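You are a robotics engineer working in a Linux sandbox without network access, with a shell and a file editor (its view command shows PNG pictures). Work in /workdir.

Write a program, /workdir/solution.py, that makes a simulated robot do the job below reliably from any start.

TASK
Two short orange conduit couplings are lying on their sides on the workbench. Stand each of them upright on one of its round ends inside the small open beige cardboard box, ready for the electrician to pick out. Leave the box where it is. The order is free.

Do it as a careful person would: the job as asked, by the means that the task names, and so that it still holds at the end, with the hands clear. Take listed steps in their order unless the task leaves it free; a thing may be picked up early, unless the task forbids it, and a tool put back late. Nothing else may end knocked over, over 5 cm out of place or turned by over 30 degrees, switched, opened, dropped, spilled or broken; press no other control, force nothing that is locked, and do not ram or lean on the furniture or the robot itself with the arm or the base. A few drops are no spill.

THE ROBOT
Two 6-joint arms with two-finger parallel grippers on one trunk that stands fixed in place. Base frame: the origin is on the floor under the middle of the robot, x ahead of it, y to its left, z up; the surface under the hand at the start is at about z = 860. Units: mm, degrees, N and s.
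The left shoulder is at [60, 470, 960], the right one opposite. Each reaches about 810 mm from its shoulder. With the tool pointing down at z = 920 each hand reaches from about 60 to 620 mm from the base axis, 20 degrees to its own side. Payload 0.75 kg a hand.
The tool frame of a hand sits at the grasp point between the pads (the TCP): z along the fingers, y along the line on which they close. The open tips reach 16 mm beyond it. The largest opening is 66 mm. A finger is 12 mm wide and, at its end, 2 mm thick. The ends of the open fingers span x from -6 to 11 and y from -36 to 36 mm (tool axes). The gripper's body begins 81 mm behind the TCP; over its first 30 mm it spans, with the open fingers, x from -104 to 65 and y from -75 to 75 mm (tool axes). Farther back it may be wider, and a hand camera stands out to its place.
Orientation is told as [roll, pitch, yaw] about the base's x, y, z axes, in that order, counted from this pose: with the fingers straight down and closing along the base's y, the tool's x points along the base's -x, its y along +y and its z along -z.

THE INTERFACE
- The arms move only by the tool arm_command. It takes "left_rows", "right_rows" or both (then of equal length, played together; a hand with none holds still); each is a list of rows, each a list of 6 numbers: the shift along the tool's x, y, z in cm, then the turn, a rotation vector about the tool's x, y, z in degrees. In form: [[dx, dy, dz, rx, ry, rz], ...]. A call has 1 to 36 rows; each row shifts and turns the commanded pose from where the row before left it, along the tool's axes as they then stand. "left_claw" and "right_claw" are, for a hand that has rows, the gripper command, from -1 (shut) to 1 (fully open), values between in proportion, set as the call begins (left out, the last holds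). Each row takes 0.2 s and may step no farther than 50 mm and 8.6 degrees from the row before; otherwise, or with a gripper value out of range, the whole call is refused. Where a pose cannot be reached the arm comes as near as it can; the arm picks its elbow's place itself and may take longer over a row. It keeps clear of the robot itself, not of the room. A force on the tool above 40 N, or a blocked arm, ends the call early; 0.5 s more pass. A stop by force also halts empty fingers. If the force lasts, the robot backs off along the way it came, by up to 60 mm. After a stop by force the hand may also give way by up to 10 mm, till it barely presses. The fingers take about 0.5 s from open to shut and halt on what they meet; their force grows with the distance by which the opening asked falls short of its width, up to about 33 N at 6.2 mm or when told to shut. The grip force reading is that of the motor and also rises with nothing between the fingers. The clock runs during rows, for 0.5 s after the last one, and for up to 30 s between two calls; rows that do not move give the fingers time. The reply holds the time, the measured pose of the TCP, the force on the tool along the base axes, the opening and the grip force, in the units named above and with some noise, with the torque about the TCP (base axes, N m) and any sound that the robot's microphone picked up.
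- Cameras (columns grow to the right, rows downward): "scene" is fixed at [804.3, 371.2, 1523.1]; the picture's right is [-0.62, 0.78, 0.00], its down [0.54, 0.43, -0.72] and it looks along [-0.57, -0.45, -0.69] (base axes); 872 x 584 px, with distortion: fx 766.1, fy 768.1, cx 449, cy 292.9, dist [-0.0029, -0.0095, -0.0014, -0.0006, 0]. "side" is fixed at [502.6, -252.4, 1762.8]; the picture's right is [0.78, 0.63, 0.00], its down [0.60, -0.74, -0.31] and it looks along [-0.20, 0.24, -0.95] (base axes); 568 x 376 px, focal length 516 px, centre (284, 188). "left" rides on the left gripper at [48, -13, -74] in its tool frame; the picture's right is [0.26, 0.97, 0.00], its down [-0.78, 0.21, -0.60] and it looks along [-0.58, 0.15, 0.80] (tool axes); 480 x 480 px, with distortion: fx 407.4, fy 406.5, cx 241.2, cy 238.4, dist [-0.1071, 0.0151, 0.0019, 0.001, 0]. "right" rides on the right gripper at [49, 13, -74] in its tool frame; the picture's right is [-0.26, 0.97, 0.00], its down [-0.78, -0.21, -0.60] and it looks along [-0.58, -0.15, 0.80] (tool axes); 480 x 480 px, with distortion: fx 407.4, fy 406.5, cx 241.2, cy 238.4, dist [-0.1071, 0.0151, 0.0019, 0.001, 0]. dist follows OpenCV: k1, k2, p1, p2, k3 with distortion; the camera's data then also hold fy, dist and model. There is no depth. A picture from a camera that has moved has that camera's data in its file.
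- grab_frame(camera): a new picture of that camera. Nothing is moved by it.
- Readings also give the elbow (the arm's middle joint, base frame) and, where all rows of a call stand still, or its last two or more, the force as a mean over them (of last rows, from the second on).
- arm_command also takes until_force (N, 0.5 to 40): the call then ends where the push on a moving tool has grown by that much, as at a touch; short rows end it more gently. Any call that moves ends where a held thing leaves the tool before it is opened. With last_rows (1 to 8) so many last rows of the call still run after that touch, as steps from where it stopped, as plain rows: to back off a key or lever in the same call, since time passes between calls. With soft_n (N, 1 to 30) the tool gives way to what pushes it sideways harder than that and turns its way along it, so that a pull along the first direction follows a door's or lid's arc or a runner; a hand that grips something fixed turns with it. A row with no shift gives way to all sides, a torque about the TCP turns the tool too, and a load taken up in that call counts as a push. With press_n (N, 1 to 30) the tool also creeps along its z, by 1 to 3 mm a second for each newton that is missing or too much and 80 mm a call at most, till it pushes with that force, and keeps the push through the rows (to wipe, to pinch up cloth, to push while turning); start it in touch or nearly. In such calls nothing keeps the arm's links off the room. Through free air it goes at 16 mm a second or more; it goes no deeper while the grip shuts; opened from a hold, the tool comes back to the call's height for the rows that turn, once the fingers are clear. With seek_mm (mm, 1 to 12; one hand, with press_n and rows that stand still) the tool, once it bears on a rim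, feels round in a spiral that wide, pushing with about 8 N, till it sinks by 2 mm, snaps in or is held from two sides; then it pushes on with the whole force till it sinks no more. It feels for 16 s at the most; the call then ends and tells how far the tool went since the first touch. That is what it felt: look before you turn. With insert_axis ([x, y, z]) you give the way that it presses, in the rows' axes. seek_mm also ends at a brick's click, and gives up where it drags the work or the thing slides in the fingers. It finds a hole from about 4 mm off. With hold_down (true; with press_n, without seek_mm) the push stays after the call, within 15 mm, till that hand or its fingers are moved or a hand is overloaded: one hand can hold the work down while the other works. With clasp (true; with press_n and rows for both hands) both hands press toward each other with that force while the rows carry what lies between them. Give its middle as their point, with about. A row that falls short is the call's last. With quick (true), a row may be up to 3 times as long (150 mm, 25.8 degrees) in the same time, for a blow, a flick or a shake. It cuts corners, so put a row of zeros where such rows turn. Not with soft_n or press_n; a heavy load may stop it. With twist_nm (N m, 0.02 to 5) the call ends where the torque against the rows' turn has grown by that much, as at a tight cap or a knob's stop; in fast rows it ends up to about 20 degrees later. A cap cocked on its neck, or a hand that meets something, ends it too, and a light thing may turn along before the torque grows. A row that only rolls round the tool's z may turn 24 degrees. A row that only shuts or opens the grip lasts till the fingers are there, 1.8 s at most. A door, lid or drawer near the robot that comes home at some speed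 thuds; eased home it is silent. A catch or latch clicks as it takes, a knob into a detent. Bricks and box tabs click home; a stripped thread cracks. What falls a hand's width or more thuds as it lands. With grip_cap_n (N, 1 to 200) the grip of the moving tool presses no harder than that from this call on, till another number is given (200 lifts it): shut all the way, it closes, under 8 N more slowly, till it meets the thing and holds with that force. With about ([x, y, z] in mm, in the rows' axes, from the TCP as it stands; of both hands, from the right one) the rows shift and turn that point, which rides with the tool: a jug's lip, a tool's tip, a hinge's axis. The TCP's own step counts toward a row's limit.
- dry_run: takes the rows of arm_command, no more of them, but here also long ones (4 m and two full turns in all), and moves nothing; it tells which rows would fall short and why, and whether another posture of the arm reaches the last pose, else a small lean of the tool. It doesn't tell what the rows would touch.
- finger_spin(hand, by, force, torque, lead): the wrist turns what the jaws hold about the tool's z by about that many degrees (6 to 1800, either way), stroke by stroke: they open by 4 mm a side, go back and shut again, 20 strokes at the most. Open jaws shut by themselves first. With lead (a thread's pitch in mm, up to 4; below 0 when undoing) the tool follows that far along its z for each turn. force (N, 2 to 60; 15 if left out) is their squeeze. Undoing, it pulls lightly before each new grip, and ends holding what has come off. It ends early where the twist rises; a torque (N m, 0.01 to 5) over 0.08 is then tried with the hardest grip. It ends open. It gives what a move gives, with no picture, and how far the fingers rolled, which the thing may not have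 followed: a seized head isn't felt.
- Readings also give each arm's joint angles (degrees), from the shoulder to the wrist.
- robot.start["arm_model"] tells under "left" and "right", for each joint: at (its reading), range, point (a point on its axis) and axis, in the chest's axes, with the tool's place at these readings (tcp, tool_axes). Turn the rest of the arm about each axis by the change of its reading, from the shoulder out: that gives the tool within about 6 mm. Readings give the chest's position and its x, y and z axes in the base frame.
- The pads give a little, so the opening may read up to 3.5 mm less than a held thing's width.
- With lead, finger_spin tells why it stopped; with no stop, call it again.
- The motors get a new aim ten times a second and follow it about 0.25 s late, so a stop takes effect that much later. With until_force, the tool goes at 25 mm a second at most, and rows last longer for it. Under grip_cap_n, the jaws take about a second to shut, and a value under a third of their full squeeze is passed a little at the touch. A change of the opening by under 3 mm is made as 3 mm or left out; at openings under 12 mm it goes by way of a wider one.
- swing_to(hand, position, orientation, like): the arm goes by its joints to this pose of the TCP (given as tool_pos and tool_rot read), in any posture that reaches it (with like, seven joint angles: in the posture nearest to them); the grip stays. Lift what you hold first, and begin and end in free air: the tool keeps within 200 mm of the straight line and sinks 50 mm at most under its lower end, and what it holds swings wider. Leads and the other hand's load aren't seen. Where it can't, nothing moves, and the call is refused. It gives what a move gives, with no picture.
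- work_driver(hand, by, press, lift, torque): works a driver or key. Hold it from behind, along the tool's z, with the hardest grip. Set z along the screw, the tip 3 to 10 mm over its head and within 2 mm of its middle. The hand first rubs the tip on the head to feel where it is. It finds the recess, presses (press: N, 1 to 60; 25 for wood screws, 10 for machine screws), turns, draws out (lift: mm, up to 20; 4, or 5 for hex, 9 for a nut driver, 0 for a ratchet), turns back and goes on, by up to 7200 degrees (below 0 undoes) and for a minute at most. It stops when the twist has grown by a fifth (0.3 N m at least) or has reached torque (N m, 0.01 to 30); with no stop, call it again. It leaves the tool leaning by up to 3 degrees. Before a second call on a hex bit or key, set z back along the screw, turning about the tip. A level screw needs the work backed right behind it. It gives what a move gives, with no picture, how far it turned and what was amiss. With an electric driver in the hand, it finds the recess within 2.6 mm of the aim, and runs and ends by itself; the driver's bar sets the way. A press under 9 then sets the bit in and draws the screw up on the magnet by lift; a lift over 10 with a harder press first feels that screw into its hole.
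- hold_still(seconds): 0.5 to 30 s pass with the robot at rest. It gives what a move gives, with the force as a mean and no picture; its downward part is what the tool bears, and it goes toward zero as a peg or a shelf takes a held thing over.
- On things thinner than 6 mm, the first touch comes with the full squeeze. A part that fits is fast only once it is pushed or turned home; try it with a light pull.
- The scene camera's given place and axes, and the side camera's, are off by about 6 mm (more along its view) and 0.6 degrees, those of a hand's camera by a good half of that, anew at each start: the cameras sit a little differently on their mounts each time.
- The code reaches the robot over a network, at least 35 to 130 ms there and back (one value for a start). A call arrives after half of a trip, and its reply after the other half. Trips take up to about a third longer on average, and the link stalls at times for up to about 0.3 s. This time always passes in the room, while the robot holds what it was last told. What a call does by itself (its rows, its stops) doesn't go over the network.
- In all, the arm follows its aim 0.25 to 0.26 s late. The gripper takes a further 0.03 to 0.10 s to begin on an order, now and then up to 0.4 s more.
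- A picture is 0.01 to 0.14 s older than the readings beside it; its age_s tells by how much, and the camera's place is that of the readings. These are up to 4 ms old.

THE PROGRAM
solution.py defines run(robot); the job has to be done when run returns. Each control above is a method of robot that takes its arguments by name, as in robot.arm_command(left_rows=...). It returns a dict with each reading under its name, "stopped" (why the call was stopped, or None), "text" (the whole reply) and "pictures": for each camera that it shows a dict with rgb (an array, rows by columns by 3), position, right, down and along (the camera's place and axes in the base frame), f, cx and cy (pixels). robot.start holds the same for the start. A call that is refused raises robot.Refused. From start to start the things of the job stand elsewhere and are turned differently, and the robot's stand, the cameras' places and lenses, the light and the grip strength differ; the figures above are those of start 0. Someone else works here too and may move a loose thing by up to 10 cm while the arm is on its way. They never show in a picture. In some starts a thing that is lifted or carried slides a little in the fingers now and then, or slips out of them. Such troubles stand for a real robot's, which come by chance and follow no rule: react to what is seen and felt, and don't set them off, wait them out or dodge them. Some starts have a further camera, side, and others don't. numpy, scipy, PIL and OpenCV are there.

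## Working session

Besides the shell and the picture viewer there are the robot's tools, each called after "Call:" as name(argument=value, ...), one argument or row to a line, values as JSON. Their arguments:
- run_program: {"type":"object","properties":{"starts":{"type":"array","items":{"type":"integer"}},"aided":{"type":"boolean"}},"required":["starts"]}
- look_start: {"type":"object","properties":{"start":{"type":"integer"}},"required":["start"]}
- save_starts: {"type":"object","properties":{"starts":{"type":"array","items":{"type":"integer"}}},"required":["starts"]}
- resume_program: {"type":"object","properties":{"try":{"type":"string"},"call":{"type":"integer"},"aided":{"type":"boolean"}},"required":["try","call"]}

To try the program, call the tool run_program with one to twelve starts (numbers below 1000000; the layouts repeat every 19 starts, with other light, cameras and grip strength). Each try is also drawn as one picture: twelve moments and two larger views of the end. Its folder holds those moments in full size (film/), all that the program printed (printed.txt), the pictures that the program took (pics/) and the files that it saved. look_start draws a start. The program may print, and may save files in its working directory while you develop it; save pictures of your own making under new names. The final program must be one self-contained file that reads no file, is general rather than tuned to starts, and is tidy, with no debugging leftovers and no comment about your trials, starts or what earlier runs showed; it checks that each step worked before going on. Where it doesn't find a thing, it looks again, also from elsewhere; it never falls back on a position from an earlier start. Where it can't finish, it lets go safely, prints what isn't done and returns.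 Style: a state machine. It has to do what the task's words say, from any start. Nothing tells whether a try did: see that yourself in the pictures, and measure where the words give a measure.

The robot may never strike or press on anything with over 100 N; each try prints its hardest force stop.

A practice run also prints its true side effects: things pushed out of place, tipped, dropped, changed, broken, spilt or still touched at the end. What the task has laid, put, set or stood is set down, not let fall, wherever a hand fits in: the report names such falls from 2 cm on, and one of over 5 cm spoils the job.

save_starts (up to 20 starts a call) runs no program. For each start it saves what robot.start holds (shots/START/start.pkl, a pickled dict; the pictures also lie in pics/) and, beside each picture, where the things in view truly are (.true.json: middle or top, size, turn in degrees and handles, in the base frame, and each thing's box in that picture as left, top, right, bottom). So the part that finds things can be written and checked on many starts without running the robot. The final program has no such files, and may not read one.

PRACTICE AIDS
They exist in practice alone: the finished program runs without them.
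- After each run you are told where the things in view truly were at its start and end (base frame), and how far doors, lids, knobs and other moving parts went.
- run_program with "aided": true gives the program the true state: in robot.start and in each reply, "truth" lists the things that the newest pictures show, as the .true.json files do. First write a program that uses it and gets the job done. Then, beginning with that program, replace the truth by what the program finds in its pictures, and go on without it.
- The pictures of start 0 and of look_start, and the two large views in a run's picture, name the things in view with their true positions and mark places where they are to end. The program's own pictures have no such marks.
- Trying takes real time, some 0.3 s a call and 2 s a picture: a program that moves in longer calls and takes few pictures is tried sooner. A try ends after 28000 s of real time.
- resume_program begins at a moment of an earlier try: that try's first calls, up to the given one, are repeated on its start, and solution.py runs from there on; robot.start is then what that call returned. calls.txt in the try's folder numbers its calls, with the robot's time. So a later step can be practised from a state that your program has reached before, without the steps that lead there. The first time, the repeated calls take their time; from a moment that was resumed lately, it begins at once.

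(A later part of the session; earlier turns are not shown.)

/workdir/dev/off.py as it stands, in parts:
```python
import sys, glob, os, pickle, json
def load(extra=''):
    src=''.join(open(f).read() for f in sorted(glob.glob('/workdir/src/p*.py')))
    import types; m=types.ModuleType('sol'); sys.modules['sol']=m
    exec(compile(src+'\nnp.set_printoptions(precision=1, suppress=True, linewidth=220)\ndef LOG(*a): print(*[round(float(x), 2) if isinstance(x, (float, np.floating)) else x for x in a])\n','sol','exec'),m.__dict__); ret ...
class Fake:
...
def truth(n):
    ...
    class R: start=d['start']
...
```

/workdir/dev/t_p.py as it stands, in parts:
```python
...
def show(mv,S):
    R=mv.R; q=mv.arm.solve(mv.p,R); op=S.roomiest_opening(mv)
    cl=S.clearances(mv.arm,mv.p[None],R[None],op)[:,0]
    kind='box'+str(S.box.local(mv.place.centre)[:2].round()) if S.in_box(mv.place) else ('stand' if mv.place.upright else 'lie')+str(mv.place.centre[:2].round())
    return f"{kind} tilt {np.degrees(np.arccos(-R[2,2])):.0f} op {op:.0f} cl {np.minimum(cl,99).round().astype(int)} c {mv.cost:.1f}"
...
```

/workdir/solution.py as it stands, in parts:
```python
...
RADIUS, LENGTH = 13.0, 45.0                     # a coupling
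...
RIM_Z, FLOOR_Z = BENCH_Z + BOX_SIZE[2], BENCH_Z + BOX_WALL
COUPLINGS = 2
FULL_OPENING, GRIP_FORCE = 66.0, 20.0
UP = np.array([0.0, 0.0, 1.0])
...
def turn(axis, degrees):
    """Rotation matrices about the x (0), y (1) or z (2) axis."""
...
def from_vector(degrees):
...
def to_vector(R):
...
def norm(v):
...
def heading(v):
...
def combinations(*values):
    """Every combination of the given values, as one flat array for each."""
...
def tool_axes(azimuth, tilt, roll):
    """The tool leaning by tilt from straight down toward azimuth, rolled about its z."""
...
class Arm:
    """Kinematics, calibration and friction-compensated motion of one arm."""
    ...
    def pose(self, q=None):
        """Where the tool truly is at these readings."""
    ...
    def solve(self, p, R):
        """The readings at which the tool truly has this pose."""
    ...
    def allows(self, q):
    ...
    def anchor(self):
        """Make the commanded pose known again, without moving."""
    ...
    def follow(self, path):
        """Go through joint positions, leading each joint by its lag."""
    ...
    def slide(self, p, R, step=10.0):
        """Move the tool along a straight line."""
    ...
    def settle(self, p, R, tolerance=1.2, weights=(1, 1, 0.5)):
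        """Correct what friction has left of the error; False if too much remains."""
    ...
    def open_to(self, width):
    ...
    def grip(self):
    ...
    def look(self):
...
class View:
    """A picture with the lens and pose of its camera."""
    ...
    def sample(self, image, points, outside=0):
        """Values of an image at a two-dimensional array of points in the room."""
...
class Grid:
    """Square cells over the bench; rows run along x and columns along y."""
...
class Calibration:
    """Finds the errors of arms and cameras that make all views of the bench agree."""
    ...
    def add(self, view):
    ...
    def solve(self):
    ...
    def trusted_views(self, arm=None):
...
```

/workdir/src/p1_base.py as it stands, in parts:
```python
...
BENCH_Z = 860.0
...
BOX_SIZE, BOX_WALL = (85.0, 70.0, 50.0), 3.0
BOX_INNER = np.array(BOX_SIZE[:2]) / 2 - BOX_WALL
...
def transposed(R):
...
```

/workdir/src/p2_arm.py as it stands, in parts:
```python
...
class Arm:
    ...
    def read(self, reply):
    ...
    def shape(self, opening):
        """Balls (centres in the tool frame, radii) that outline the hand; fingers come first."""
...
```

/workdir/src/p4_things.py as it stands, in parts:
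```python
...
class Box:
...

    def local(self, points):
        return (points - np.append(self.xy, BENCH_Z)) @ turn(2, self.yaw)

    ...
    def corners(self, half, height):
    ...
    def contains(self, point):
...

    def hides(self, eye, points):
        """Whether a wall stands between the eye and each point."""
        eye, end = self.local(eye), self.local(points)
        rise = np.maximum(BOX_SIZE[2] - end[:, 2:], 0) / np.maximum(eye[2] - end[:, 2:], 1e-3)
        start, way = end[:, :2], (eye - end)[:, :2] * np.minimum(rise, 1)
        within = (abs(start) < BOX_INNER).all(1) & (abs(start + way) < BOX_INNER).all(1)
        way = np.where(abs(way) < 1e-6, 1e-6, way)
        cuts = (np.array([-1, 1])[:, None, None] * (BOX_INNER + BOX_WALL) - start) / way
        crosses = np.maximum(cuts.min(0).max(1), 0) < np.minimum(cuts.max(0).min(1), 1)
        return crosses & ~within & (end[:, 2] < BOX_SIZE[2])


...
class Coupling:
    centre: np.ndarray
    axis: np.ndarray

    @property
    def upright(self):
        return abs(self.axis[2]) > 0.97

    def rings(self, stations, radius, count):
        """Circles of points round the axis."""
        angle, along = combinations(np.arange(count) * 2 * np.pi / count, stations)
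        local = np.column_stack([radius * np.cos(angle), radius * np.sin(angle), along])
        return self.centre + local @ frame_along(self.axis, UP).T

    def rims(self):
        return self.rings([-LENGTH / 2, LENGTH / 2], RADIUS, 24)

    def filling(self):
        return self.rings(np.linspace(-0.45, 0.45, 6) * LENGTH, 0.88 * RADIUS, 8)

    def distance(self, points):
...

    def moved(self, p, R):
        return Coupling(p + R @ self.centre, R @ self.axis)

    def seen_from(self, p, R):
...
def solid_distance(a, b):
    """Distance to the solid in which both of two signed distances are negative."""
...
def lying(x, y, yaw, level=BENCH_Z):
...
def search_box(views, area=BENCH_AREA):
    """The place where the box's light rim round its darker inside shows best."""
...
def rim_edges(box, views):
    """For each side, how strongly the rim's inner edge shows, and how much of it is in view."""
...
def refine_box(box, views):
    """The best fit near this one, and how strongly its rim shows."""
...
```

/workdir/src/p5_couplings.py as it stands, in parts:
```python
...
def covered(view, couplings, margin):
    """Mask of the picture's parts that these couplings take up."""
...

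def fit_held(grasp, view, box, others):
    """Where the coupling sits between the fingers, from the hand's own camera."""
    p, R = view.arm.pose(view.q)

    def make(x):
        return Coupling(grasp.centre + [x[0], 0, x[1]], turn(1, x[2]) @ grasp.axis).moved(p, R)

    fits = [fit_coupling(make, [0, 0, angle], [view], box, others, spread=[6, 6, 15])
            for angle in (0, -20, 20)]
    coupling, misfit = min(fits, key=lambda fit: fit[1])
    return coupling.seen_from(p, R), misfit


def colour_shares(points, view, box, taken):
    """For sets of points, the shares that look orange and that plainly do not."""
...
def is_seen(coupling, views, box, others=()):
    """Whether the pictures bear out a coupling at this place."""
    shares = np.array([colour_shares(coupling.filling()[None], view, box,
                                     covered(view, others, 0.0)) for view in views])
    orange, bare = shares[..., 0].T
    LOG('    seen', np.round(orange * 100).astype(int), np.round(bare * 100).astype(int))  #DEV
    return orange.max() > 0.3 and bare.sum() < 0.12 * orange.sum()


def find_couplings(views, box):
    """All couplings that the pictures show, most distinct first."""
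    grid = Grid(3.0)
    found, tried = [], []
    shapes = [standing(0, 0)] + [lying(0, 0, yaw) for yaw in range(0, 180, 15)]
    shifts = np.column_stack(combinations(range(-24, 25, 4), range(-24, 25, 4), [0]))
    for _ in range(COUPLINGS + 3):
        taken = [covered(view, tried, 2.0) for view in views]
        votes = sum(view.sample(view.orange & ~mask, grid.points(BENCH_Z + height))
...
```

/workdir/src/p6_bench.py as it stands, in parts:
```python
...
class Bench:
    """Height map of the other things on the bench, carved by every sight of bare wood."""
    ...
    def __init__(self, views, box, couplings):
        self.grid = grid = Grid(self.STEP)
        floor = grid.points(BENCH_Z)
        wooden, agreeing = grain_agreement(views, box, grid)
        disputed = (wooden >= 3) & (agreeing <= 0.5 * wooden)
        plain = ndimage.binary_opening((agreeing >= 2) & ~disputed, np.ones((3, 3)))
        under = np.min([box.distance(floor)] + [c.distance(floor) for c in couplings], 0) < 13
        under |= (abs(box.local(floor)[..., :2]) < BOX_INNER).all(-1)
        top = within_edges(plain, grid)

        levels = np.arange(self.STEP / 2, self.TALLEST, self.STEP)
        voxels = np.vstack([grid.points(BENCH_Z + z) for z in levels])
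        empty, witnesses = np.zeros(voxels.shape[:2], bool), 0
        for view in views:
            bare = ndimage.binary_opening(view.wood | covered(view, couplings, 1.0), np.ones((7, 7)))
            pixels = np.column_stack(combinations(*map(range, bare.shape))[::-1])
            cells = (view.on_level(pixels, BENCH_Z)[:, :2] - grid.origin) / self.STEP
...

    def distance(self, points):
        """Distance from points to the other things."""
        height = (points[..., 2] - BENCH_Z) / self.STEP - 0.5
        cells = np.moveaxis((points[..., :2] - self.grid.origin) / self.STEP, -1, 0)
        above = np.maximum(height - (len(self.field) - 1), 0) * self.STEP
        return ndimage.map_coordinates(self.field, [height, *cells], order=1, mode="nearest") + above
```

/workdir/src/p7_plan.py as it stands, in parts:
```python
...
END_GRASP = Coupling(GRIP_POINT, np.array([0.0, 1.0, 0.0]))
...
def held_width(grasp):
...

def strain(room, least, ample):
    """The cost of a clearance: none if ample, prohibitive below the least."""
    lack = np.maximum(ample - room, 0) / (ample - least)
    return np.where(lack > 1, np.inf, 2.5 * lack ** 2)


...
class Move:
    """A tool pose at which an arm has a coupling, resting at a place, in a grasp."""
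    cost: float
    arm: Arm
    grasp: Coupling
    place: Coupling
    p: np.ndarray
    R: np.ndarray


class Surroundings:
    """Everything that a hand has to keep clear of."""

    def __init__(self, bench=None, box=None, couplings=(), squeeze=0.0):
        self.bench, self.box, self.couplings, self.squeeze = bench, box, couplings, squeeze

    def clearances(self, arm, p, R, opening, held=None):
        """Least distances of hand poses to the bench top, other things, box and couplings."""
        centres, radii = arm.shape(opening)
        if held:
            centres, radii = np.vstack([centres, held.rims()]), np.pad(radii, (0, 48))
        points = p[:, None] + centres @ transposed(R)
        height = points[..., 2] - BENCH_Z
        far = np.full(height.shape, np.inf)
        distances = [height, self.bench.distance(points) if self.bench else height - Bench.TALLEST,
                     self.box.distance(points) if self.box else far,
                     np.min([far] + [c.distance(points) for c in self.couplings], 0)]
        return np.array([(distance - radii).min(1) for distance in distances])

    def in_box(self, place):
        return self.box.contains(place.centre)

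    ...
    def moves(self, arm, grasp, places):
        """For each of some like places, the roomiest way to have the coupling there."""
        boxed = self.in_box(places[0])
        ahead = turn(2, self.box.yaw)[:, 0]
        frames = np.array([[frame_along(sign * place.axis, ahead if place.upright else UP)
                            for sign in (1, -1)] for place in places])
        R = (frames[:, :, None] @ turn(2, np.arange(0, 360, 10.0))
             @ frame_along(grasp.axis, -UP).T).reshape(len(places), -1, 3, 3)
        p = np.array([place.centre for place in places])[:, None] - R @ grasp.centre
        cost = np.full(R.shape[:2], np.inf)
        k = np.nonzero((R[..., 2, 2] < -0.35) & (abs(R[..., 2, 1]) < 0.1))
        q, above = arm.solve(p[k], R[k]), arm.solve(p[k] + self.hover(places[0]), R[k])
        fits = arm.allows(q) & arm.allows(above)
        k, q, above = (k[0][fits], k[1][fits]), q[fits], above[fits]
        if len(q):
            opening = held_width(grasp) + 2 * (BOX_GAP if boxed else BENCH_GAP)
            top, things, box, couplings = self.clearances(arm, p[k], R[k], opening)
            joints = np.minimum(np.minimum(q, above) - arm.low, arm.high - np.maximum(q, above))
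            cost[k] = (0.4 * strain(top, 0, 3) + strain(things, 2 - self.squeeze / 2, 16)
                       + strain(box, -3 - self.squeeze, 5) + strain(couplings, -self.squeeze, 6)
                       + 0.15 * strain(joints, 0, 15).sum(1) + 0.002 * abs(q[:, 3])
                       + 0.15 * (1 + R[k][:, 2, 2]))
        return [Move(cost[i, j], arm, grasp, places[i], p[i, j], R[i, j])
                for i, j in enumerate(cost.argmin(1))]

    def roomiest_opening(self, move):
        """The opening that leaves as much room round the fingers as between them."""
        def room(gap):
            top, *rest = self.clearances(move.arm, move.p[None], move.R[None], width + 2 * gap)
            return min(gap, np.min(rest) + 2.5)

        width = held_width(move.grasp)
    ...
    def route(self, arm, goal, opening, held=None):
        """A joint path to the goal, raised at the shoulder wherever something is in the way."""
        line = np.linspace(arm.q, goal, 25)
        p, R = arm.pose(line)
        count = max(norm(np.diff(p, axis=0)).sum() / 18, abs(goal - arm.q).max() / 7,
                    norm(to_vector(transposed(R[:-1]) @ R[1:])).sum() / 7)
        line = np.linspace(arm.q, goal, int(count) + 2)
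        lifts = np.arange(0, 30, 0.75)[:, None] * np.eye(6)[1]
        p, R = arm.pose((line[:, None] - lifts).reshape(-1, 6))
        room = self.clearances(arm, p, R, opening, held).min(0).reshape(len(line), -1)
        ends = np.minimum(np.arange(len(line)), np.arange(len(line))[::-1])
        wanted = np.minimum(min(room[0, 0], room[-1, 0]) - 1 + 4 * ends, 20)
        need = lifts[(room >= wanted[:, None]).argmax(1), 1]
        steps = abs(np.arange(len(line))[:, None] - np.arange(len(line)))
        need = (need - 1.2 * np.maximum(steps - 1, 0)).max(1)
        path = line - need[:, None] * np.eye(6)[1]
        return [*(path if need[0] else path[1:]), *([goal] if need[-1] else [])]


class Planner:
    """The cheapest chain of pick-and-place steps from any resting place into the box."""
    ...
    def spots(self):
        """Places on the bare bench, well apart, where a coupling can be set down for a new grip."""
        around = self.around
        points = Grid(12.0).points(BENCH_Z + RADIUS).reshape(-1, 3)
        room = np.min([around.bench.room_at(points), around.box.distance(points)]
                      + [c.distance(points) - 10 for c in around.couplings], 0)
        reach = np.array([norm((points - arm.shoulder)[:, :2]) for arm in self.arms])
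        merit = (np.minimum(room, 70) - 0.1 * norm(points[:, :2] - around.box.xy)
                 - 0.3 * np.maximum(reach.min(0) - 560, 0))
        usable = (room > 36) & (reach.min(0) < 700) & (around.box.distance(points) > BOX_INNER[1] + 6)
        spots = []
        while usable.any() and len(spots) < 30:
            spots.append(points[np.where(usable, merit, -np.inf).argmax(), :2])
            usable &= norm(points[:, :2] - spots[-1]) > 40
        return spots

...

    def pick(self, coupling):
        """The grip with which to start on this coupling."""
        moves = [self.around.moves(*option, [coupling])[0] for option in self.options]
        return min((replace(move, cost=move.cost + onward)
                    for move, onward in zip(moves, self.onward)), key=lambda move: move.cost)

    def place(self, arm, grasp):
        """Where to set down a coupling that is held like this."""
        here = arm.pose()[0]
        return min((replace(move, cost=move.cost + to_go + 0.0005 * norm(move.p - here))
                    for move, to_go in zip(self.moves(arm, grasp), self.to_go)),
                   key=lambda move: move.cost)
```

```bash
cd /workdir; python3 - <<'EOF'
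s=open('/workdir/src/p4_things.py').read()
a=s.index("    def distance(self, points):\n        \"\"\"Distance from points to the walls"); b=s.index("    def hides")
s=s[:a]+'''    def distance(self, points):
        """Distance from points to the box as a solid block."""
        local = self.local(points)
        over = abs(local[..., :2]) - BOX_INNER - BOX_WALL
        return solid_distance(solid_distance(over[..., 0], over[..., 1]), local[..., 2] - BOX_SIZE[2])

    def room_inside(self, points):
        """Distance from points to the box as a pit whose edge is the rim."""
        local = self.local(points)
        return solid_distance((BOX_INNER - abs(local[..., :2])).min(-1), local[..., 2] - BOX_SIZE[2])

'''+s[b:]
open('/workdir/src/p4_things.py','w').write(s)
s=open('/workdir/src/p6_bench.py').read()
s=s.replace("        under |= (abs(box.local(floor)[..., :2]) < BOX_INNER).all(-1)\n","")
open('/workdir/src/p6_bench.py','w').write(s)
s=open('/workdir/src/p7_plan.py').read()
a=s.index("    def clearances"); b=s.index("    def in_box")
s=s[:a]+'''    def clearances(self, arm, p, R, opening, boxed=False, held=None):
        """Least distances of hand poses to the bench top, other things, box and couplings."""
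        centres, radii = arm.shape(opening)
        if held:
            centres, radii = np.vstack([centres, held.rims()]), np.pad(radii, (0, 48))
        points = p[:, None] + centres @ transposed(R)
        height = points[..., 2] - BENCH_Z
        far = np.full(height.shape, np.inf)
        things = self.bench.distance(points) if self.bench else height - Bench.TALLEST
        box = far if not self.box else (self.box.room_inside if boxed else self.box.distance)(points)
        distances = [height, np.where(radii > 0, np.minimum(things, height - 2), things), box,
                     np.min([far] + [c.distance(points) for c in self.couplings], 0)]
        return np.array([(distance - radii).min(1) for distance in distances])

'''+s[b:]
s=s.replace("self.clearances(arm, p[k], R[k], opening)","self.clearances(arm, p[k], R[k], opening, boxed)")
s=s.replace("+ strain(box, -3 - self.squeeze, 5) +","+ strain(box, -3 - self.squeeze, 5 if boxed else 14)\n                       +")
s=s.replace("""            top, *rest = self.clearances(move.arm, move.p[None], move.R[None], width + 2 * gap)
            return min(gap, np.min(rest) + 2.5)
""","""            clearances = self.clearances(move.arm, move.p[None], move.R[None], width + 2 * gap,
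                                         self.in_box(move.place))
            return min(gap, clearances[1:].min() + 2.5) + 1e-3 * gap
""")
s=s.replace("self.clearances(arm, p, R, opening, held)","self.clearances(arm, p, R, opening, held=held)")
s=s.replace(" & (around.box.distance(points) > BOX_INNER[1] + 6)","")
open('/workdir/src/p7_plan.py','w').write(s)
EOF
sed -i 's/R\[None\],op)/R[None],op,S.in_box(mv.place))/' dev/t_p.py
python3 dev/t_p.py runs/008_start{0,2,5,6,8,12} 2>&1
```

```text
runs/008_start0
   0 l 46 lie[468. 179.] tilt 44 op 46 cl [ 4 13 99 99] c 3.5 -> box[ 15. -15.] tilt 46 op 35 cl [28 42  0 99] c 2.4 2.5s
   1 r END lie[ 421. -238.] tilt 10 op 58 cl [ 5  4 89 99] c 5.8 -> lie[ 384. -128.] tilt 10 op 65 cl [ 5 44 88 99] c 3.0 1.6s
   1 l -46 lie[ 384. -128.] tilt 44 op 46 cl [ 4 28 55 99] c 2.7 -> stand[420.   4.] tilt 46 op 46 cl [25 29 25 74] c 1.8 
   1 r 20 stand[420.   4.] tilt 20 op 46 cl [28 64 12 58] c 1.5 -> box[-15.   0.] tilt 20 op 36 cl [31 24  2  9] c 0.6 
runs/008_start2
   0 l END lie[660. 160.] tilt 40 op 65 cl [ 4 35 55 99] c 4.1 -> lie[564. 160.] tilt 10 op 65 cl [ 5 78 10 99] c 3.3 2.2s
   0 l -36 lie[564. 160.] tilt 54 op 46 cl [ 4 10 72 99] c 2.9 -> box[-15.  15.] tilt 36 op 33 cl [31 61  1 99] c 1.5 
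   1 r 56 lie[ 603. -215.] tilt 34 op 46 cl [ 4 39 99 99] c 2.7 -> stand[456.  -8.] tilt 56 op 46 cl [20 21 22 64] c 2.0 1.3s
   1 l 20 stand[456.  -8.] tilt 20 op 46 cl [28 89 14 49] c 1.3 -> box[15.  0.] tilt 20 op 36 cl [31 92  2  9] c 0.5 
runs/008_start5
   0 r 90 lie[372. -85.] tilt 0 op 46 cl [ 6 36 53 99] c 3.7 -> lie[336. -80.] tilt 0 op 46 cl [ 6 64 27 99] c 2.8 3.6s
   0 l -36 lie[336. -80.] tilt 54 op 46 cl [ 4 10 44 99] c 2.6 -> box[ -7. -15.] tilt 36 op 35 cl [31 61  2 91] c 1.1 
   1 l 51 lie[493. 155.] tilt 39 op 46 cl [ 4 26 99 99] c 2.8 -> stand[444.  76.] tilt 51 op 46 cl [22 34 16 67] c 1.8 1.5s
   1 l 0 stand[444.  76.] tilt 0 op 46 cl [30 99 18 59] c 1.4 -> box[ 7. 15.] tilt 0 op 38 cl [33 99  3  6] c 0.5 
runs/008_start6
   0 l -36 lie[ 316. -123.] tilt 54 op 46 cl [ 4 10 25 99] c 2.6 -> box[ 7. 15.] tilt 36 op 35 cl [31 61  2 99] c 1.1 3.9s
   1 l END lie[674.  89.] tilt 50 op 65 cl [ 4 18 99 99] c 4.1 -> lie[456.  76.] tilt 0 op 65 cl [ 6 87 52 77] c 3.1 1.6s
   1 l 56 lie[456.  76.] tilt 34 op 46 cl [ 4 39 31 78] c 2.8 -> stand[408.   4.] tilt 56 op 46 cl [20 23 10 56] c 1.9 
   1 l 12 stand[408.   4.] tilt 12 op 46 cl [29 99 13 43] c 1.5 -> box[ -7. -15.] tilt 12 op 36 cl [32 99  2  9] c 0.6 
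runs/008_start8
   0 r END lie[ 404. -322.] tilt 0 op 65 cl [ 6 10 77 99] c 4.0 -> lie[408. -80.] tilt 10 op 65 cl [ 5 27 28 81] c 3.0 4.0s
   0 r 51 lie[408. -80.] tilt 39 op 46 cl [ 4 26 11 99] c 2.7 -> stand[ 348. -248.] tilt 51 op 46 cl [22 16 18 99] c 1.7 
   0 r 0 stand[ 348. -248.] tilt 0 op 46 cl [30 80 17 99] c 1.3 -> box[-23.   0.] tilt 0 op 38 cl [33 78  3 99] c 0.5 
   1 r -65 lie[552. -43.] tilt 25 op 46 cl [ 4 17 99 99] c 3.6 -> lie[336. -20.] tilt 25 op 46 cl [ 4 57 23 60] c 2.7 1.7s
   1 l -41 lie[336. -20.] tilt 49 op 46 cl [ 4 19 82 99] c 2.4 -> stand[408. -80.] tilt 41 op 46 cl [27 44 30 68] c 1.5 
   1 r 0 stand[408. -80.] tilt 0 op 46 cl [30 52 37 70] c 1.0 -> box[15. -0.] tilt 0 op 38 cl [33 99  3 21] c 0.2 
runs/008_start12
   0 l -51 lie[594. 237.] tilt 39 op 46 cl [ 4 36 23 99] c 2.8 -> stand[468.  88.] tilt 51 op 46 cl [15 13 34 99] c 1.9 3.8s
   0 l 0 stand[468.  88.] tilt 0 op 46 cl [30 99 30 99] c 1.3 -> box[22.  0.] tilt 0 op 38 cl [33 99  3 99] c 0.4 
   1 l -41 lie[604.  52.] tilt 49 op 46 cl [ 4 19 43 99] c 2.5 -> stand[468.  88.] tilt 41 op 46 cl [27 44 35 89] c 1.4 1.5s
   1 l 0 stand[468.  88.] tilt 0 op 46 cl [30 99 30 75] c 1.0 -> box[-15.   0.] tilt 0 op 38 cl [33 99  3 21] c 0.1 
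```

```bash
cd /workdir; cat > src/p8_job.py <<'EOF'
# -------------------------------------------------------------------- the job

def shows(view, point):
    """Whether a view looks down on a point with nothing dark in the way."""
    patch = point + np.column_stack(combinations([-12, 0, 12], [-12, 0, 12], [0]))
    steep = view.t[2] - point[2] > (0.7 if view.arm else 0.4) * norm(view.t - point)
    near = not view.arm or norm(view.t - point) < 430
    return steep and near and view.sample(view.wood | view.orange, patch[None]).mean() > 0.7


class Job:
    """The state machine: each state is a method that returns the next one."""

    MOST_PICKS, MOST_SETBACKS = 16, 12
    SURVEY = ((0, 140, 320, 1), (-35, 90, 240, 0), (35, 30, 320, -1),
              (-30, -30, 240, 1), (35, -90, 320, 0), (-20, -140, 280, -1))

    def __init__(self, robot):
        self.robot = robot
        self.arms = [Arm(robot, "left"), Arm(robot, "right")]
        self.calibration = Calibration(self.arms)
        self.active = None          # the arm that is out over the bench
        self.held = None            # the coupling in that arm's hand, in the tool frame
        self.bench = self.box = self.planner = self.move = None
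        self.couplings = []         # those at rest
        self.survey_views, self.failed = [], []
        self.picks = self.setbacks = 0
        self.trouble = ""

    def run(self):
        state = self.calibrate
        while state:
            LOG('STATE', state.__name__, TRUTH(self))  #DEV
            try:
                state = state()
            except self.robot.Refused as why:
                if state == self.give_up:
                    break
                state = self.setback(f"a command was refused ({why})", self.give_up)
        done = len(self.finished()) if self.box else 0
        if done < COUPLINGS or self.trouble:
            print(f"Not done: {done} of {COUPLINGS} couplings stand in the box; {self.trouble}.")
        else:
            print("Both couplings stand upright in the box.")

    def setback(self, trouble, state):
        LOG('SETBACK', trouble)  #DEV
        self.trouble = trouble
        self.setbacks += 1
        return state if self.setbacks < self.MOST_SETBACKS else self.give_up

    def finished(self):
        return [c for c in self.couplings if c.upright and self.box.contains(c.centre)
                and c.centre[2] < FLOOR_Z + LENGTH / 2 + 6]

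    # moving

    def travel(self, arm, goal):
        """Bring one arm to a joint position, the other one being out of the way."""
        if self.active not in (None, arm):
            self.park()
        self.active = arm
        around = Surroundings(self.bench, self.box, self.couplings)
        return arm.follow(around.route(arm, goal, arm.width, self.held))

    def park(self):
        if self.active and not any(self.travel(self.active, Arm.PARKED) for _ in range(3)):
            raise self.robot.Refused("an arm is stuck")
        self.active = None

    def lower(self, move, hover):
        """Go straight down from the hovering pose, in stages; False if something is in the way."""
        arm = move.arm
        if not arm.settle(move.p + hover, move.R):
            return False
        for height in (hover[2] - 22, 7.0):
            p = move.p + height * UP
            if not arm.slide(p, move.R) or arm.pose()[0][2] > p[2] + 6:
                LOG('   blocked', height, arm.pose()[0] - p)  #DEV
                return False
            if not arm.settle(p, move.R, weights=(1, 1, 0.3)):
                return False
        for _ in range(3):
            if not arm.slide(move.p, move.R):
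                return False
            LOG('   low', arm.pose()[0] - move.p)  #DEV
            if arm.pose()[0][2] < move.p[2] + 1.0:
                break
        return arm.pose()[0][2] < move.p[2] + 4

    def rise(self, move):
        """Go straight up to the hovering height."""
        p, R = move.arm.pose()
        top = move.p + self.planner.around.hover(move.place)
        return p[2] > top[2] or move.arm.slide(np.append(p[:2], top[2]), R)

    # looking

    def scene_view(self):
        view = View(self.robot.grab_frame(camera="scene")["pictures"]["scene"])
        view.place(self.calibration.scene_error)
        return view

    def fixed_views(self):
        """A new picture of the scene camera, if that could be calibrated."""
        trusted = any(view.arm is None for view in self.calibration.trusted_views())
        return [self.without_held(self.scene_view())] if trusted else []

    def without_held(self, view):
        if self.held:
            hidden = covered(view, [self.held.moved(*self.active.pose())], 5.0)
            view.orange, view.wood = view.orange & ~hidden, view.wood & ~hidden
        return view

    def viewpoints(self, arm, target):
        """Joint positions, lines of sight and distances from which a hand's camera sees a target."""
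        azimuth, tilt, roll, distance = combinations(
            heading(target - arm.shoulder) + np.arange(-60, 61, 15), np.arange(0, 61, 10),
            np.arange(-180, 180, 15), [200, 240, 280, 320, 370])
        R = tool_axes(azimuth, tilt, roll)
        sight = R @ arm.mount[1] @ turn(0, 20 if self.held else 5)[:, 2]
        p = target - sight * distance[:, None] - R @ arm.mount[0]
        q = arm.solve(p, R)
        k = np.flatnonzero(arm.allows(q) & (sight[:, 2] < -0.62) & (q[:, 0] > 12) & (q[:, 2] > 33))
        k = k[Surroundings().clearances(arm, p[k], R[k], FULL_OPENING, held=self.held).min(0) > 22]
        return q[k], sight[k], distance[k]

    def look_from(self, arm, q):
        if not self.held and arm.width < FULL_OPENING - 3:
            self.travel(arm, q)
            arm.open_to(FULL_OPENING)
        else:
            self.travel(arm, q)
        return self.without_held(arm.look())

    def inspect(self, point, views, count):
        """Add pictures of a point from new directions until so many views show it."""
        tried = []
        for _ in range(count + 1):
            showing = [view for view in views if shows(view, point)]
            if len(showing) >= count:
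                return
            used = [(point - view.t) / norm(point - view.t) for view in showing + tried] + [UP]
            choices = []
            for arm in [self.active] if self.held else self.arms:
                q, sight, distance = self.viewpoints(arm, point)
                novelty = np.degrees(np.arccos(np.clip(sight @ np.transpose(used), -1, 1))).min(1)
                cost = (0.1 * abs(q - arm.q).max(1) - np.minimum(novelty, 38) + 0.08 * distance
                        + 300 * np.maximum(sight[:, 2] + 0.85, 0) + 18 * (arm is not self.active))
                choices += [(cost.min(), arm, q[cost.argmin()])] if len(q) else []
            if not choices:
                return
            tried.append(self.look_from(*min(choices, key=lambda choice: choice[0])[1:]))
            views.append(tried[-1])

    def search_points(self):
        """Places all over the part of the bench within reach, nearest to the last move first."""
        points = Grid(150.0, (300, 760, -375, 380)).points(BENCH_Z).reshape(-1, 3)
        start = self.move.place.centre if self.move else points.mean(0)
        return list(points[np.argsort(norm(points - start))])

    def observe(self, views):
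        """Find the box and the resting couplings, looking from as many places as it takes."""
        wanted = [coupling.centre for coupling in self.couplings]
        wanted += [self.box.middle] if self.box else []
        visited, elsewhere = [], self.search_points()
        while True:
            for point in wanted:
                self.inspect(point, views, 2)
            visited += wanted
            box = find_box(views, self.box)
            guesses = find_couplings(views, box)
            couplings = [c for c in guesses if sightings(c, views) >= 2]
            LOG('  observe', len(views), box, *guesses, len(couplings))  #DEV
            wanted = [point for point in [c.centre for c in guesses] + ([box.middle] if box else [])
                      if all(norm(point - other) > 25 for other in visited)
                      and sum(shows(view, point) for view in views) < 2]
            if not wanted and box and len(couplings) + bool(self.held) >= COUPLINGS:
                self.box, self.couplings = box, couplings
                return True
            elsewhere = [p for p in elsewhere if sum(shows(view, p) for view in views) < 2]
            if not wanted and not elsewhere or len(views) > 40:
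                self.box, self.couplings = box or self.box, couplings
                return False
            wanted = wanted or [elsewhere.pop(0)]

    def unmoved(self, views):
        """Whether these pictures still show everything where it was last seen."""
        box = find_box(views, self.box)
        if box and not self.box.near(box):
            return False
        if not box and rim_edges(self.box, views)[1].min() > 0.5 / len(views):
            return False
        return all(not is_gone(c, views, self.box) for c in self.couplings)

    def feel_and_see_grasp(self):
        """Update the held coupling's pose; returns the hand's view, or None if it is empty."""
        arm = self.active
        if abs(arm.width - held_width(self.held)) > 5:
            return None
        view = arm.look()
        grasp, misfit = fit_held(self.held, view, self.couplings)
        LOG('  held', arm.width, self.held, grasp, misfit, TRUE_GRASP(self))  #DEV
        if np.isfinite(misfit):
            self.held = grasp
        return self.without_held(view)

    # states

    def calibrate(self):
        """Look at the bare bench from many postures, and work out the errors of arms and cameras."""
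        if not self.calibration.views:
            for arm in self.arms:
                arm.anchor()
                arm.follow([np.append(arm.q[0], Arm.PARKED[1:]), Arm.PARKED])
            self.calibration.add(self.scene_view())
        cells = Grid(5.0, (240, 800, -400, 400)).points(BENCH_Z)
        wood = sum(view.sample(view.wood, cells) for view in self.calibration.views) > 0.9
        wood = ndimage.binary_erosion(wood, iterations=2)
        for arm in self.arms:
            within = norm((cells - arm.shoulder)[..., :2]) < 720
            bare = cells[within & wood if (within & wood).sum() > 400 else within]
            spread, axes = np.linalg.eigh(np.cov(bare.T))
            sideways = axes[:, 2] * np.sqrt(spread[2]) * np.sign(axes[1, 2]) * arm.side
            for twist, roll, wish, offset in self.SURVEY:
                offset = np.roll([1, 0, -1], self.setbacks)[1 - offset]
                q, sight, distance = self.viewpoints(arm, bare.mean(0) + offset * sideways)
                cost = (abs(q[:, 3] - twist) + 0.5 * abs(q[:, 5] - roll) + 40 * sight[:, 2]
                        + 0.2 * abs(distance - wish))
                if len(q):
                    self.calibration.add(self.look_from(arm, q[cost.argmin()]))
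        self.calibration.solve()
        if any(len(self.calibration.trusted_views(arm)) < 4 for arm in self.arms):
            return self.setback("the cameras could not be calibrated", self.calibrate)
        self.survey_views = self.calibration.trusted_views()
        self.box = find_box(self.survey_views)
        self.couplings = find_couplings(self.survey_views, self.box)
        return self.locate

    def locate(self):
        """Find everything in new pictures."""
        views = self.fixed_views()
        complete = self.observe(views)
        if self.bench is None:
            self.survey_views += views
        if not complete:
            self.setbacks += 3
            return self.setback("not everything could be found", self.locate)
        if len(self.finished()) == COUPLINGS:
            return self.finish
        return self.choose if self.bench else self.map_bench

    def map_bench(self):
        """See the surroundings of box and couplings from several sides, and map them."""
        for point in [coupling.centre for coupling in self.couplings] + [self.box.middle]:
            self.inspect(point, self.survey_views, 5 + 2 * bool(self.bench))
        self.bench = Bench(self.survey_views, self.box, self.couplings)
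        SAVE(self)  #DEV
        return self.choose

    def choose(self):
        """Plan the next pick."""
        if self.picks >= self.MOST_PICKS:
            return self.setback("too many grips were needed", self.give_up)
        waiting = [c for c in self.couplings if not any(c is done for done in self.finished())]
        waiting.sort(key=lambda c: (not self.box.contains(c.centre), not c.upright,
                                    norm(c.centre[:2] - self.box.xy)))
        for squeeze in (0.0, 5.0, 12.0):
            for coupling in waiting:
                others = [c for c in self.couplings if c is not coupling]
                self.planner = Planner(self.arms, Surroundings(self.bench, self.box, others, squeeze))
                self.move = self.planner.pick(coupling, self.failed)
                if np.isfinite(self.move.cost):
                    LOG('  pick', SHOW(self.move, self.planner.around))  #DEV
                    return self.reach
        self.setbacks += 3
        return self.setback("no safe way to a coupling was found", self.map_bench)

    def reach(self):
        """Hover over the coupling and check that nothing has been moved meanwhile."""
        move, around = self.move, self.planner.around
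        if not self.travel(move.arm, move.arm.solve(move.p + around.hover(move.place), move.R)):
            return self.setback("an arm was stopped on its way", self.locate)
        views = [move.arm.look()] + self.fixed_views()
        if not self.unmoved(views):
            return self.setback("things were moved", self.locate)
        move.arm.open_to(around.roomiest_opening(move))
        return self.take

    def take(self):
        """Go down round the coupling, grip it and lift it."""
        move, arm = self.move, self.move.arm
        opening = arm.width
        self.picks += 1
        if self.lower(move, self.planner.around.hover(move.place)):
            grasp = move.place.seen_from(*arm.pose())
            arm.grip()
            LOG('  gripped', arm.width, grasp)  #DEV
            if abs(arm.width - held_width(move.grasp)) < 4.5:
                self.held = centred(grasp, move.grasp)
                self.couplings = [c for c in self.couplings if c is not move.place]
                self.rise(move)
                return self.carry
            arm.open_to(opening)
        self.failed.append(move)
        self.rise(move)
        return self.setback("a coupling could not be gripped", self.locate)

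    def carry(self):
        """Bring the coupling over the best place for it, as it now sits in the hand."""
        arm = self.active
        if not self.feel_and_see_grasp():
            return self.lost
        move = self.planner.place(arm, self.held)
        if not np.isfinite(move.cost):
            return self.setback("there was no place to set a coupling down", self.put_back)
        self.move = move
        LOG('  place', SHOW(move, self.planner.around))  #DEV
        if not self.travel(arm, arm.solve(move.p + self.planner.around.hover(move.place), move.R)):
            return self.setback("an arm was stopped on its way", self.carry)
        return self.aim

    def aim(self):
        """Check the grasp and the place once more, just before going down."""
        view = self.feel_and_see_grasp()
        if not view:
            return self.lost
        views = [view] + self.fixed_views()
        if not self.unmoved(views):
            self.observe(views)
            self.planner = Planner(self.arms, Surroundings(self.bench, self.box, self.couplings))
            return self.setback("things were moved", self.carry)
        if not self.held.near(self.move.grasp):
            return self.setback("a coupling slid in the fingers", self.carry)
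        self.move = self.move.regripped(self.held)
        return self.set_down

    def set_down(self):
        """Lower the coupling until it rests, let go and draw the fingers out."""
        move, around = self.move, self.planner.around
        move = replace(move, p=move.p - 0.5 * UP)
        if not self.lower(move, around.hover(move.place)):
            self.rise(move)
            return self.setback("a coupling could not be set down", self.carry)
        LOG('  down', TRUE_GRASP(self))  #DEV
        move.arm.open_to(around.roomiest_opening(move))
        self.held = None
        self.couplings.append(move.place)
        self.rise(move)
        return self.locate

    def put_back(self):
        """Return the coupling to where it was taken from."""
        hover = self.planner.around.hover(self.move.place)
        self.move = self.move.regripped(self.held)
        self.failed.append(self.move)
        self.travel(self.active, self.active.solve(self.move.p + hover, self.move.R))
        return self.set_down

    def lost(self):
        """The hand is empty: let the coupling come to rest, then look for it."""
        arm = self.active
        below = self.held.moved(*arm.pose()).centre
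        self.held = None
        self.couplings.append(lying(*below[:2], 0))
        self.robot.hold_still(seconds=2.0)
        return self.setback("a coupling slipped out of the fingers", self.locate)

    def finish(self):
        self.park()
        self.trouble = ""

    def give_up(self):
        """Set down whatever is held and take the hands away."""
        if self.held:
            arm, self.move = self.active, self.move.regripped(self.held)
            hover = self.planner.around.hover(self.move.place)
            self.travel(arm, arm.solve(self.move.p + hover, self.move.R))
            self.lower(self.move, hover)
            arm.open_to(self.planner.around.roomiest_opening(self.move))
            self.held = None
            self.rise(self.move)
        self.park()


def run(robot):
    Job(robot).run()
EOF
python3 - <<'EOF'
s=open('/workdir/src/p4_things.py').read()
s=s.replace('''    def local(self, points):
        return (points - np''','''    @property
    def middle(self):
        return np.append(self.xy, BENCH_Z + BOX_SIZE[2] / 2)

    def near(self, other):
        return norm(self.xy - other.xy) < 4 and abs((self.yaw - other.yaw + 90) % 180 - 90) < 5

    def local(self, points):
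        return (points - np''')
s=s.replace('''    def moved(self''','''    def near(self, other):
        return norm(self.centre - other.centre) < 3 and norm(np.cross(self.axis, other.axis)) < 0.08

    def moved(self''')
s=s.rstrip()+'''


def find_box(views, last=None):
    """The box, if the pictures show it; where it was last seen is tried first."""
    fits = [refine_box(last, views)] if last else []
    if not fits or fits[0][1] < 0.5:
        fits.append(refine_box(search_box(views), views))
    LOG('    box', *fits)  #DEV
    box, score = max(fits, key=lambda fit: fit[1])
    return box if score > 0.42 else None


'''
open('/workdir/src/p4_things.py','w').write(s)
s=open('/workdir/src/p5_couplings.py').read()
s=s.replace("def fit_held(grasp, view, box, others)","def fit_held(grasp, view, others)").replace("[view], box, others, spread=[6, 6, 15]","[view], None, others, spread=[6, 6, 15]")
s=s.replace('''def find_couplings(''','''def sightings(coupling, views):
    return sum(view.sample(view.orange, coupling.filling()[None]).mean() > 0.25 for view in views)


def is_gone(coupling, views, box):
    """Whether any picture shows bare bench where the coupling should be."""
    points = coupling.filling()[None]
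    LOG('    gone?', [np.round(colour_shares(points, view, box, np.False_), 2).ravel().tolist() for view in views])  #DEV
    return any(colour_shares(points, view, box, np.False_)[1][0] > 0.15 for view in views)


def find_couplings(''')
open('/workdir/src/p5_couplings.py','w').write(s)
s=open('/workdir/src/p7_plan.py').read()
s=s.replace('''def strain(''','''def centred(seen, planned):
    """A coupling between open fingers, as it will sit once they have shut on it."""
    flat = np.array([1.0, 0.0, 1.0])
    axis = planned.axis if planned is END_GRASP else seen.axis * flat / norm(seen.axis * flat)
    return Coupling(seen.centre * flat, axis * np.sign(axis @ planned.axis))


def strain(''')
s=s.replace('''    R: np.ndarray

''','''    R: np.ndarray

    def regripped(self, grasp):
        """The same move for a slightly different grasp."""
        slip = np.cross(grasp.axis, self.grasp.axis)
        R = self.R @ from_vector(np.degrees(slip))
        return replace(self, grasp=grasp, p=self.place.centre - R @ grasp.centre, R=R)

''')
a=s.index("    def pick(self"); b=s.index("    def place(self")
s=s[:a]+'''    def pick(self, coupling, failed):
        """The grip with which to start on this coupling; those that failed on it come last."""
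        moves = [self.around.moves(*option, [coupling])[0] for option in self.options]
        for move, onward in zip(moves, self.onward):
            move.cost += onward + 1.5 * sum(
                old.arm is move.arm and norm(old.p - move.p) < 12
                and norm(to_vector(old.R.T @ move.R)) < 12 for old in failed)
        return min(moves, key=lambda move: move.cost)

'''+s[b:]
open('/workdir/src/p7_plan.py','w').write(s)
EOF
cat > src/dev.py <<'EOF'
import pickle, time, traceback
np.set_printoptions(precision=1, suppress=True, linewidth=250)
_log = open('log.txt', 'w')
_t0 = time.time()
_last = {}
def _f(x):
    if isinstance(x, (float, np.floating)): return round(float(x), 2)
    if isinstance(x, Coupling): return 'C(%.1f %.1f %.1f|%.2f %.2f %.2f)' % (*x.centre, *x.axis)
    if isinstance(x, Box): return 'B(%.1f %.1f %.1f)' % (*x.xy, x.yaw)
    if isinstance(x, tuple): return '(' + ' '.join(str(_f(y)) for y in x) + ')'
    return x
def LOG(*a):
    print(f"[{_last.get('clock', 0):.0f}#{_last.get('n', 0)}]", *[_f(x) for x in a], file=_log, flush=True)
def _things():
    return [t for t in _last.get('truth') or [] if 'coupling' in t['name'] or 'open box' in t['name']]
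def TRUTH(job):
    return ' '.join('%s%s y%s t%s' % (t['name'][0], [round(c) for c in t['centre']], t.get('yaw'), t.get('tilt')) for t in _things())
def TRUE_GRASP(job):
    return TRUTH(job)
def SHOW(mv, S):
    R = mv.R; op = S.roomiest_opening(mv)
    cl = S.clearances(mv.arm, mv.p[None], R[None], op, S.in_box(mv.place))[:, 0]
    kind = 'box' + str(S.box.local(mv.place.centre)[:2].round()) if S.in_box(mv.place) else ('stand' if mv.place.upright else 'lie') + str(mv.place.centre[:2].round())
    g = mv.grasp.axis
    return f"{mv.arm.name} {'END' if abs(g[1]) > .7 else round(np.degrees(np.arctan2(-g[0], -g[2])))} {kind} tilt {np.degrees(np.arccos(-R[2,2])):.0f} op {op:.0f} cl {np.minimum(cl,99).round().astype(int)} c {mv.cost:.1f} q {mv.arm.solve(mv.p, R).round()}"
def SAVE(job):
    h = job.bench.debug[3]; im = cv2.applyColorMap((h * 3).astype(np.uint8), cv2.COLORMAP_JET); im[h == 0] = 90; im[job.bench.room > 36] = 200; im[~job.bench.debug[2]] = 0
    im = cv2.resize(im, None, fx=2, fy=2, interpolation=cv2.INTER_NEAREST)
    px = lambda p: tuple(((p[:2] - job.bench.grid.origin) / 2)[::-1].astype(int).tolist())
    cv2.polylines(im, [np.array([px(c) for c in job.box.corners(BOX_INNER + 3, 0)])], True, (255, 0, 255), 1)
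    for c in job.couplings: cv2.line(im, px(c.centre - c.axis * 22), px(c.centre + c.axis * 22), (255, 0, 255), 3)
    cv2.imwrite('map.png', im)
    pickle.dump(dict(bench=job.bench, box=(job.box.xy, job.box.yaw), couplings=[(c.centre, c.axis) for c in job.couplings], errors=[a.errors for a in job.arms], scene=job.calibration.scene_error, start={k: v for k, v in job.robot.start.items()}) | dict(bench={k: (v.astype(np.float16) if k == 'field' else v) for k, v in vars(job.bench).items() if k != 'grid'}), open('world.pkl', 'wb'))
class Spy:
    def __init__(s, robot): s._r = robot; s.start = robot.start; s.Refused = robot.Refused; s.meta = []
    def __getattr__(s, name):
        f = getattr(s._r, name)
        def call(**k):
            r = f(**k); _last['n'] = _last.get('n', 0) + 1
            for key in ('truth', 'clock'):
                if r.get(key): _last[key] = r[key]
            for n in ('left', 'right'):
                if n + '_width' in r: _last[n] = r[n + '_width']
            if name == 'grab_frame':
                pic = r['pictures'][k['camera']]
                s.meta.append(dict(n=_last['n'], camera=k['camera'], pic={a: b for a, b in pic.items() if a != 'rgb'}, width=_last.get(k['camera']), truth=r.get('truth')))
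            elif 'sound' in r['text'].lower() or 'thud' in r['text']: LOG('SOUND', [l for l in r['text'].split('\n') if 'sound' in l.lower() or 'thud' in l])
            return r
        return call
_run = run
def run(robot):
    spy = Spy(robot)
    try: _run(spy)
    except Exception:
        LOG('CRASH', traceback.format_exc()); raise
    finally:
        pickle.dump(spy.meta, open('meta.pkl', 'wb')); LOG('END real', time.time() - _t0)
EOF
cat > build.sh <<'EOF'
#!/bin/bash
cd /workdir
if [ "$1" = final ]; then cat src/p*.py | grep -v '#DEV$' > solution.py; else cat src/p*.py src/dev.py > solution.py; fi
python3 -m pyflakes solution.py 2>/dev/null; python3 -c "import ast;ast.parse(open('solution.py').read())"
EOF
chmod +x build.sh; ./build.sh; python3 - <<'EOF'
import sys; sys.path.insert(0,'/workdir/dev')
from off import *
m=load(); print(m.turn(0,20)[:,2])
EOF
```

```text
[ 0.  -0.3  0.9]
```

Call:
run_program(
  starts=[10,5],
  aided=true,
)

```text
start 10: the program ran to its end; ended at 427 s after 260 calls; force stops 0; side effects: none; picture: runs/009_start10/film.png
truly, at the start (base frame, mm): conduit coupling middle [284.0, -138.0, 873.0], turned -90.0 degrees; small open box middle [346.0, -10.0, 885.0], turned 95.0 degrees; conduit coupling middle [462.0, 133.0, 873.0], turned 128.0 degrees; cordless drill direction switch middle [520.0, -125.0, 896.0], turned to 0.0 degrees (shut 0.0, open 40.0); cordless drill middle [527.0, -224.0, 891.0], turned 0.0 degrees; cordless drill trigger middle [558.0, -220.0, 891.0], slid to -0.0 (shut 0.0, open 7.0); battery pack middle [524.0, -335.0, 891.0], turned 0.0 degrees; cordless drill chuck middle [615.0, -170.0, 891.0], turned to 0.0 degrees (shut 0.0, open 360.0); battery charger middle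 [400.0, -440.0, 889.0], turned -180.0 degrees; pack one charge check button middle [579.0, -336.0, 879.0], slid to -0.0 (shut 0.0, open 4.0)
truly, at the end (base frame, mm): conduit coupling middle [347.0, -27.0, 886.0], turned 105.0 degrees; small open box middle [346.0, -10.0, 885.0], turned 95.0 degrees; conduit coupling middle [344.0, 12.0, 886.0], turned -130.0 degrees; battery charger plug middle [325.0, -638.0, 1020.0], turned -180.0 degrees; battery charger middle [400.0, -440.0, 889.0], turned -180.0 degrees; battery charger cord middle [348.0, -592.0, 894.0]; battery pack middle [524.0, -335.0, 891.0], turned 0.0 degrees; cordless drill middle [527.0, -224.0, 891.0], turned 0.0 degrees; pack one charge check button middle [579.0, -336.0, 879.0], slid to -0.0 (shut 0.0, open 4.0); cordless drill trigger middle [558.0, -220.0, 891.0], slid to -0.0 (shut 0.0, open 7.0); cordless drill direction switch middle [520.0, -125.0, 896.0], turned to 0.0 degrees (shut 0.0, open 40.0); brad nailer middle [650.0, -469.0, 891.0], turned 0.0 degrees
truly, parts that move: cordless drill direction switch turns from 0 (shut) to 40 (open) degrees: 0 at the start, 0 to 0 on the way, 0 at the end; cordless drill trigger slides from 0 (shut) to 7 (open) mm: -0 at the start, -0 to -0 on the way, -0 at the end; cordless drill chuck turns from 0 (shut) to 360 (open) degrees: 0 at the start, 0 to 0 on the way, 0 at the end; pack one charge check button slides from 0 (shut) to 4 (open) mm: -0 at the start, -0 to -0 on the way, -0 at the end; impact driver direction switch turns from 0 (shut) to 40 (open) degrees: 0 at the start, 0 to 0 on the way, 0 at the end; brad nailer trigger slides from 0 (shut) to 7 (open) mm: -0 at the start, -0 to -0 on the way, -0 at the end; nailer safety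 nose slides from 0 (shut) to 6 (open) mm: -0 at the start, -0 to -0 on the way, -0 at the end; impact driver trigger slides from 0 (shut) to 7 (open) mm: -0 at the start, -0 to -0 on the way, -0 at the end
Both couplings stand upright in the box.

start 5: the program ran to its end; ended at 302 s after 182 calls; force stops 0; side effects: none; picture: runs/009_start5/film.png
truly, at the start (base frame, mm): conduit coupling middle [377.0, -86.0, 873.0], turned -89.0 degrees; small open box middle [380.0, 36.0, 885.0], turned -160.0 degrees; conduit coupling middle [500.0, 153.0, 873.0], turned -105.0 degrees; cordless drill direction switch middle [520.0, -75.0, 896.0], turned to 0.0 degrees (shut 0.0, open 40.0); cordless drill middle [527.0, -174.0, 891.0], turned 0.0 degrees; cordless drill trigger middle [558.0, -170.0, 891.0], slid to -0.0 (shut 0.0, open 7.0); battery charger middle [400.0, -390.0, 889.0], turned -180.0 degrees; battery pack middle [524.0, -285.0, 891.0], turned 0.0 degrees; cordless drill chuck middle [615.0, -120.0, 891.0], turned to 0.0 degrees (shut 0.0, open 360.0)
truly, at the end (base frame, mm): conduit coupling middle [380.0, 17.0, 886.0], turned -136.0 degrees; small open box middle [380.0, 35.0, 885.0], turned -160.0 degrees; conduit coupling middle [384.0, 51.0, 886.0], turned 92.0 degrees; battery charger middle [400.0, -390.0, 889.0], turned -180.0 degrees; battery charger cord middle [348.0, -542.0, 894.0]; battery pack middle [524.0, -285.0, 891.0], turned 0.0 degrees; cordless drill middle [527.0, -174.0, 891.0], turned 0.0 degrees; cordless drill trigger middle [558.0, -170.0, 891.0], slid to -0.0 (shut 0.0, open 7.0); brad nailer middle [650.0, -419.0, 891.0], turned 0.0 degrees; battery pack middle [624.0, -515.0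, 891.0], turned 0.0 degrees
truly, parts that move: cordless drill direction switch turns from 0 (shut) to 40 (open) degrees: 0 at the start, 0 to 0 on the way, 0 at the end; cordless drill trigger slides from 0 (shut) to 7 (open) mm: -0 at the start, -0 to -0 on the way, -0 at the end; cordless drill chuck turns from 0 (shut) to 360 (open) degrees: 0 at the start, 0 to 0 on the way, 0 at the end; impact driver direction switch turns from 0 (shut) to 40 (open) degrees: 0 at the start, 0 to 0 on the way, 0 at the end; pack one charge check button slides from 0 (shut) to 4 (open) mm: -0 at the start, -0 to -0 on the way, -0 at the end
Both couplings stand upright in the box.
```

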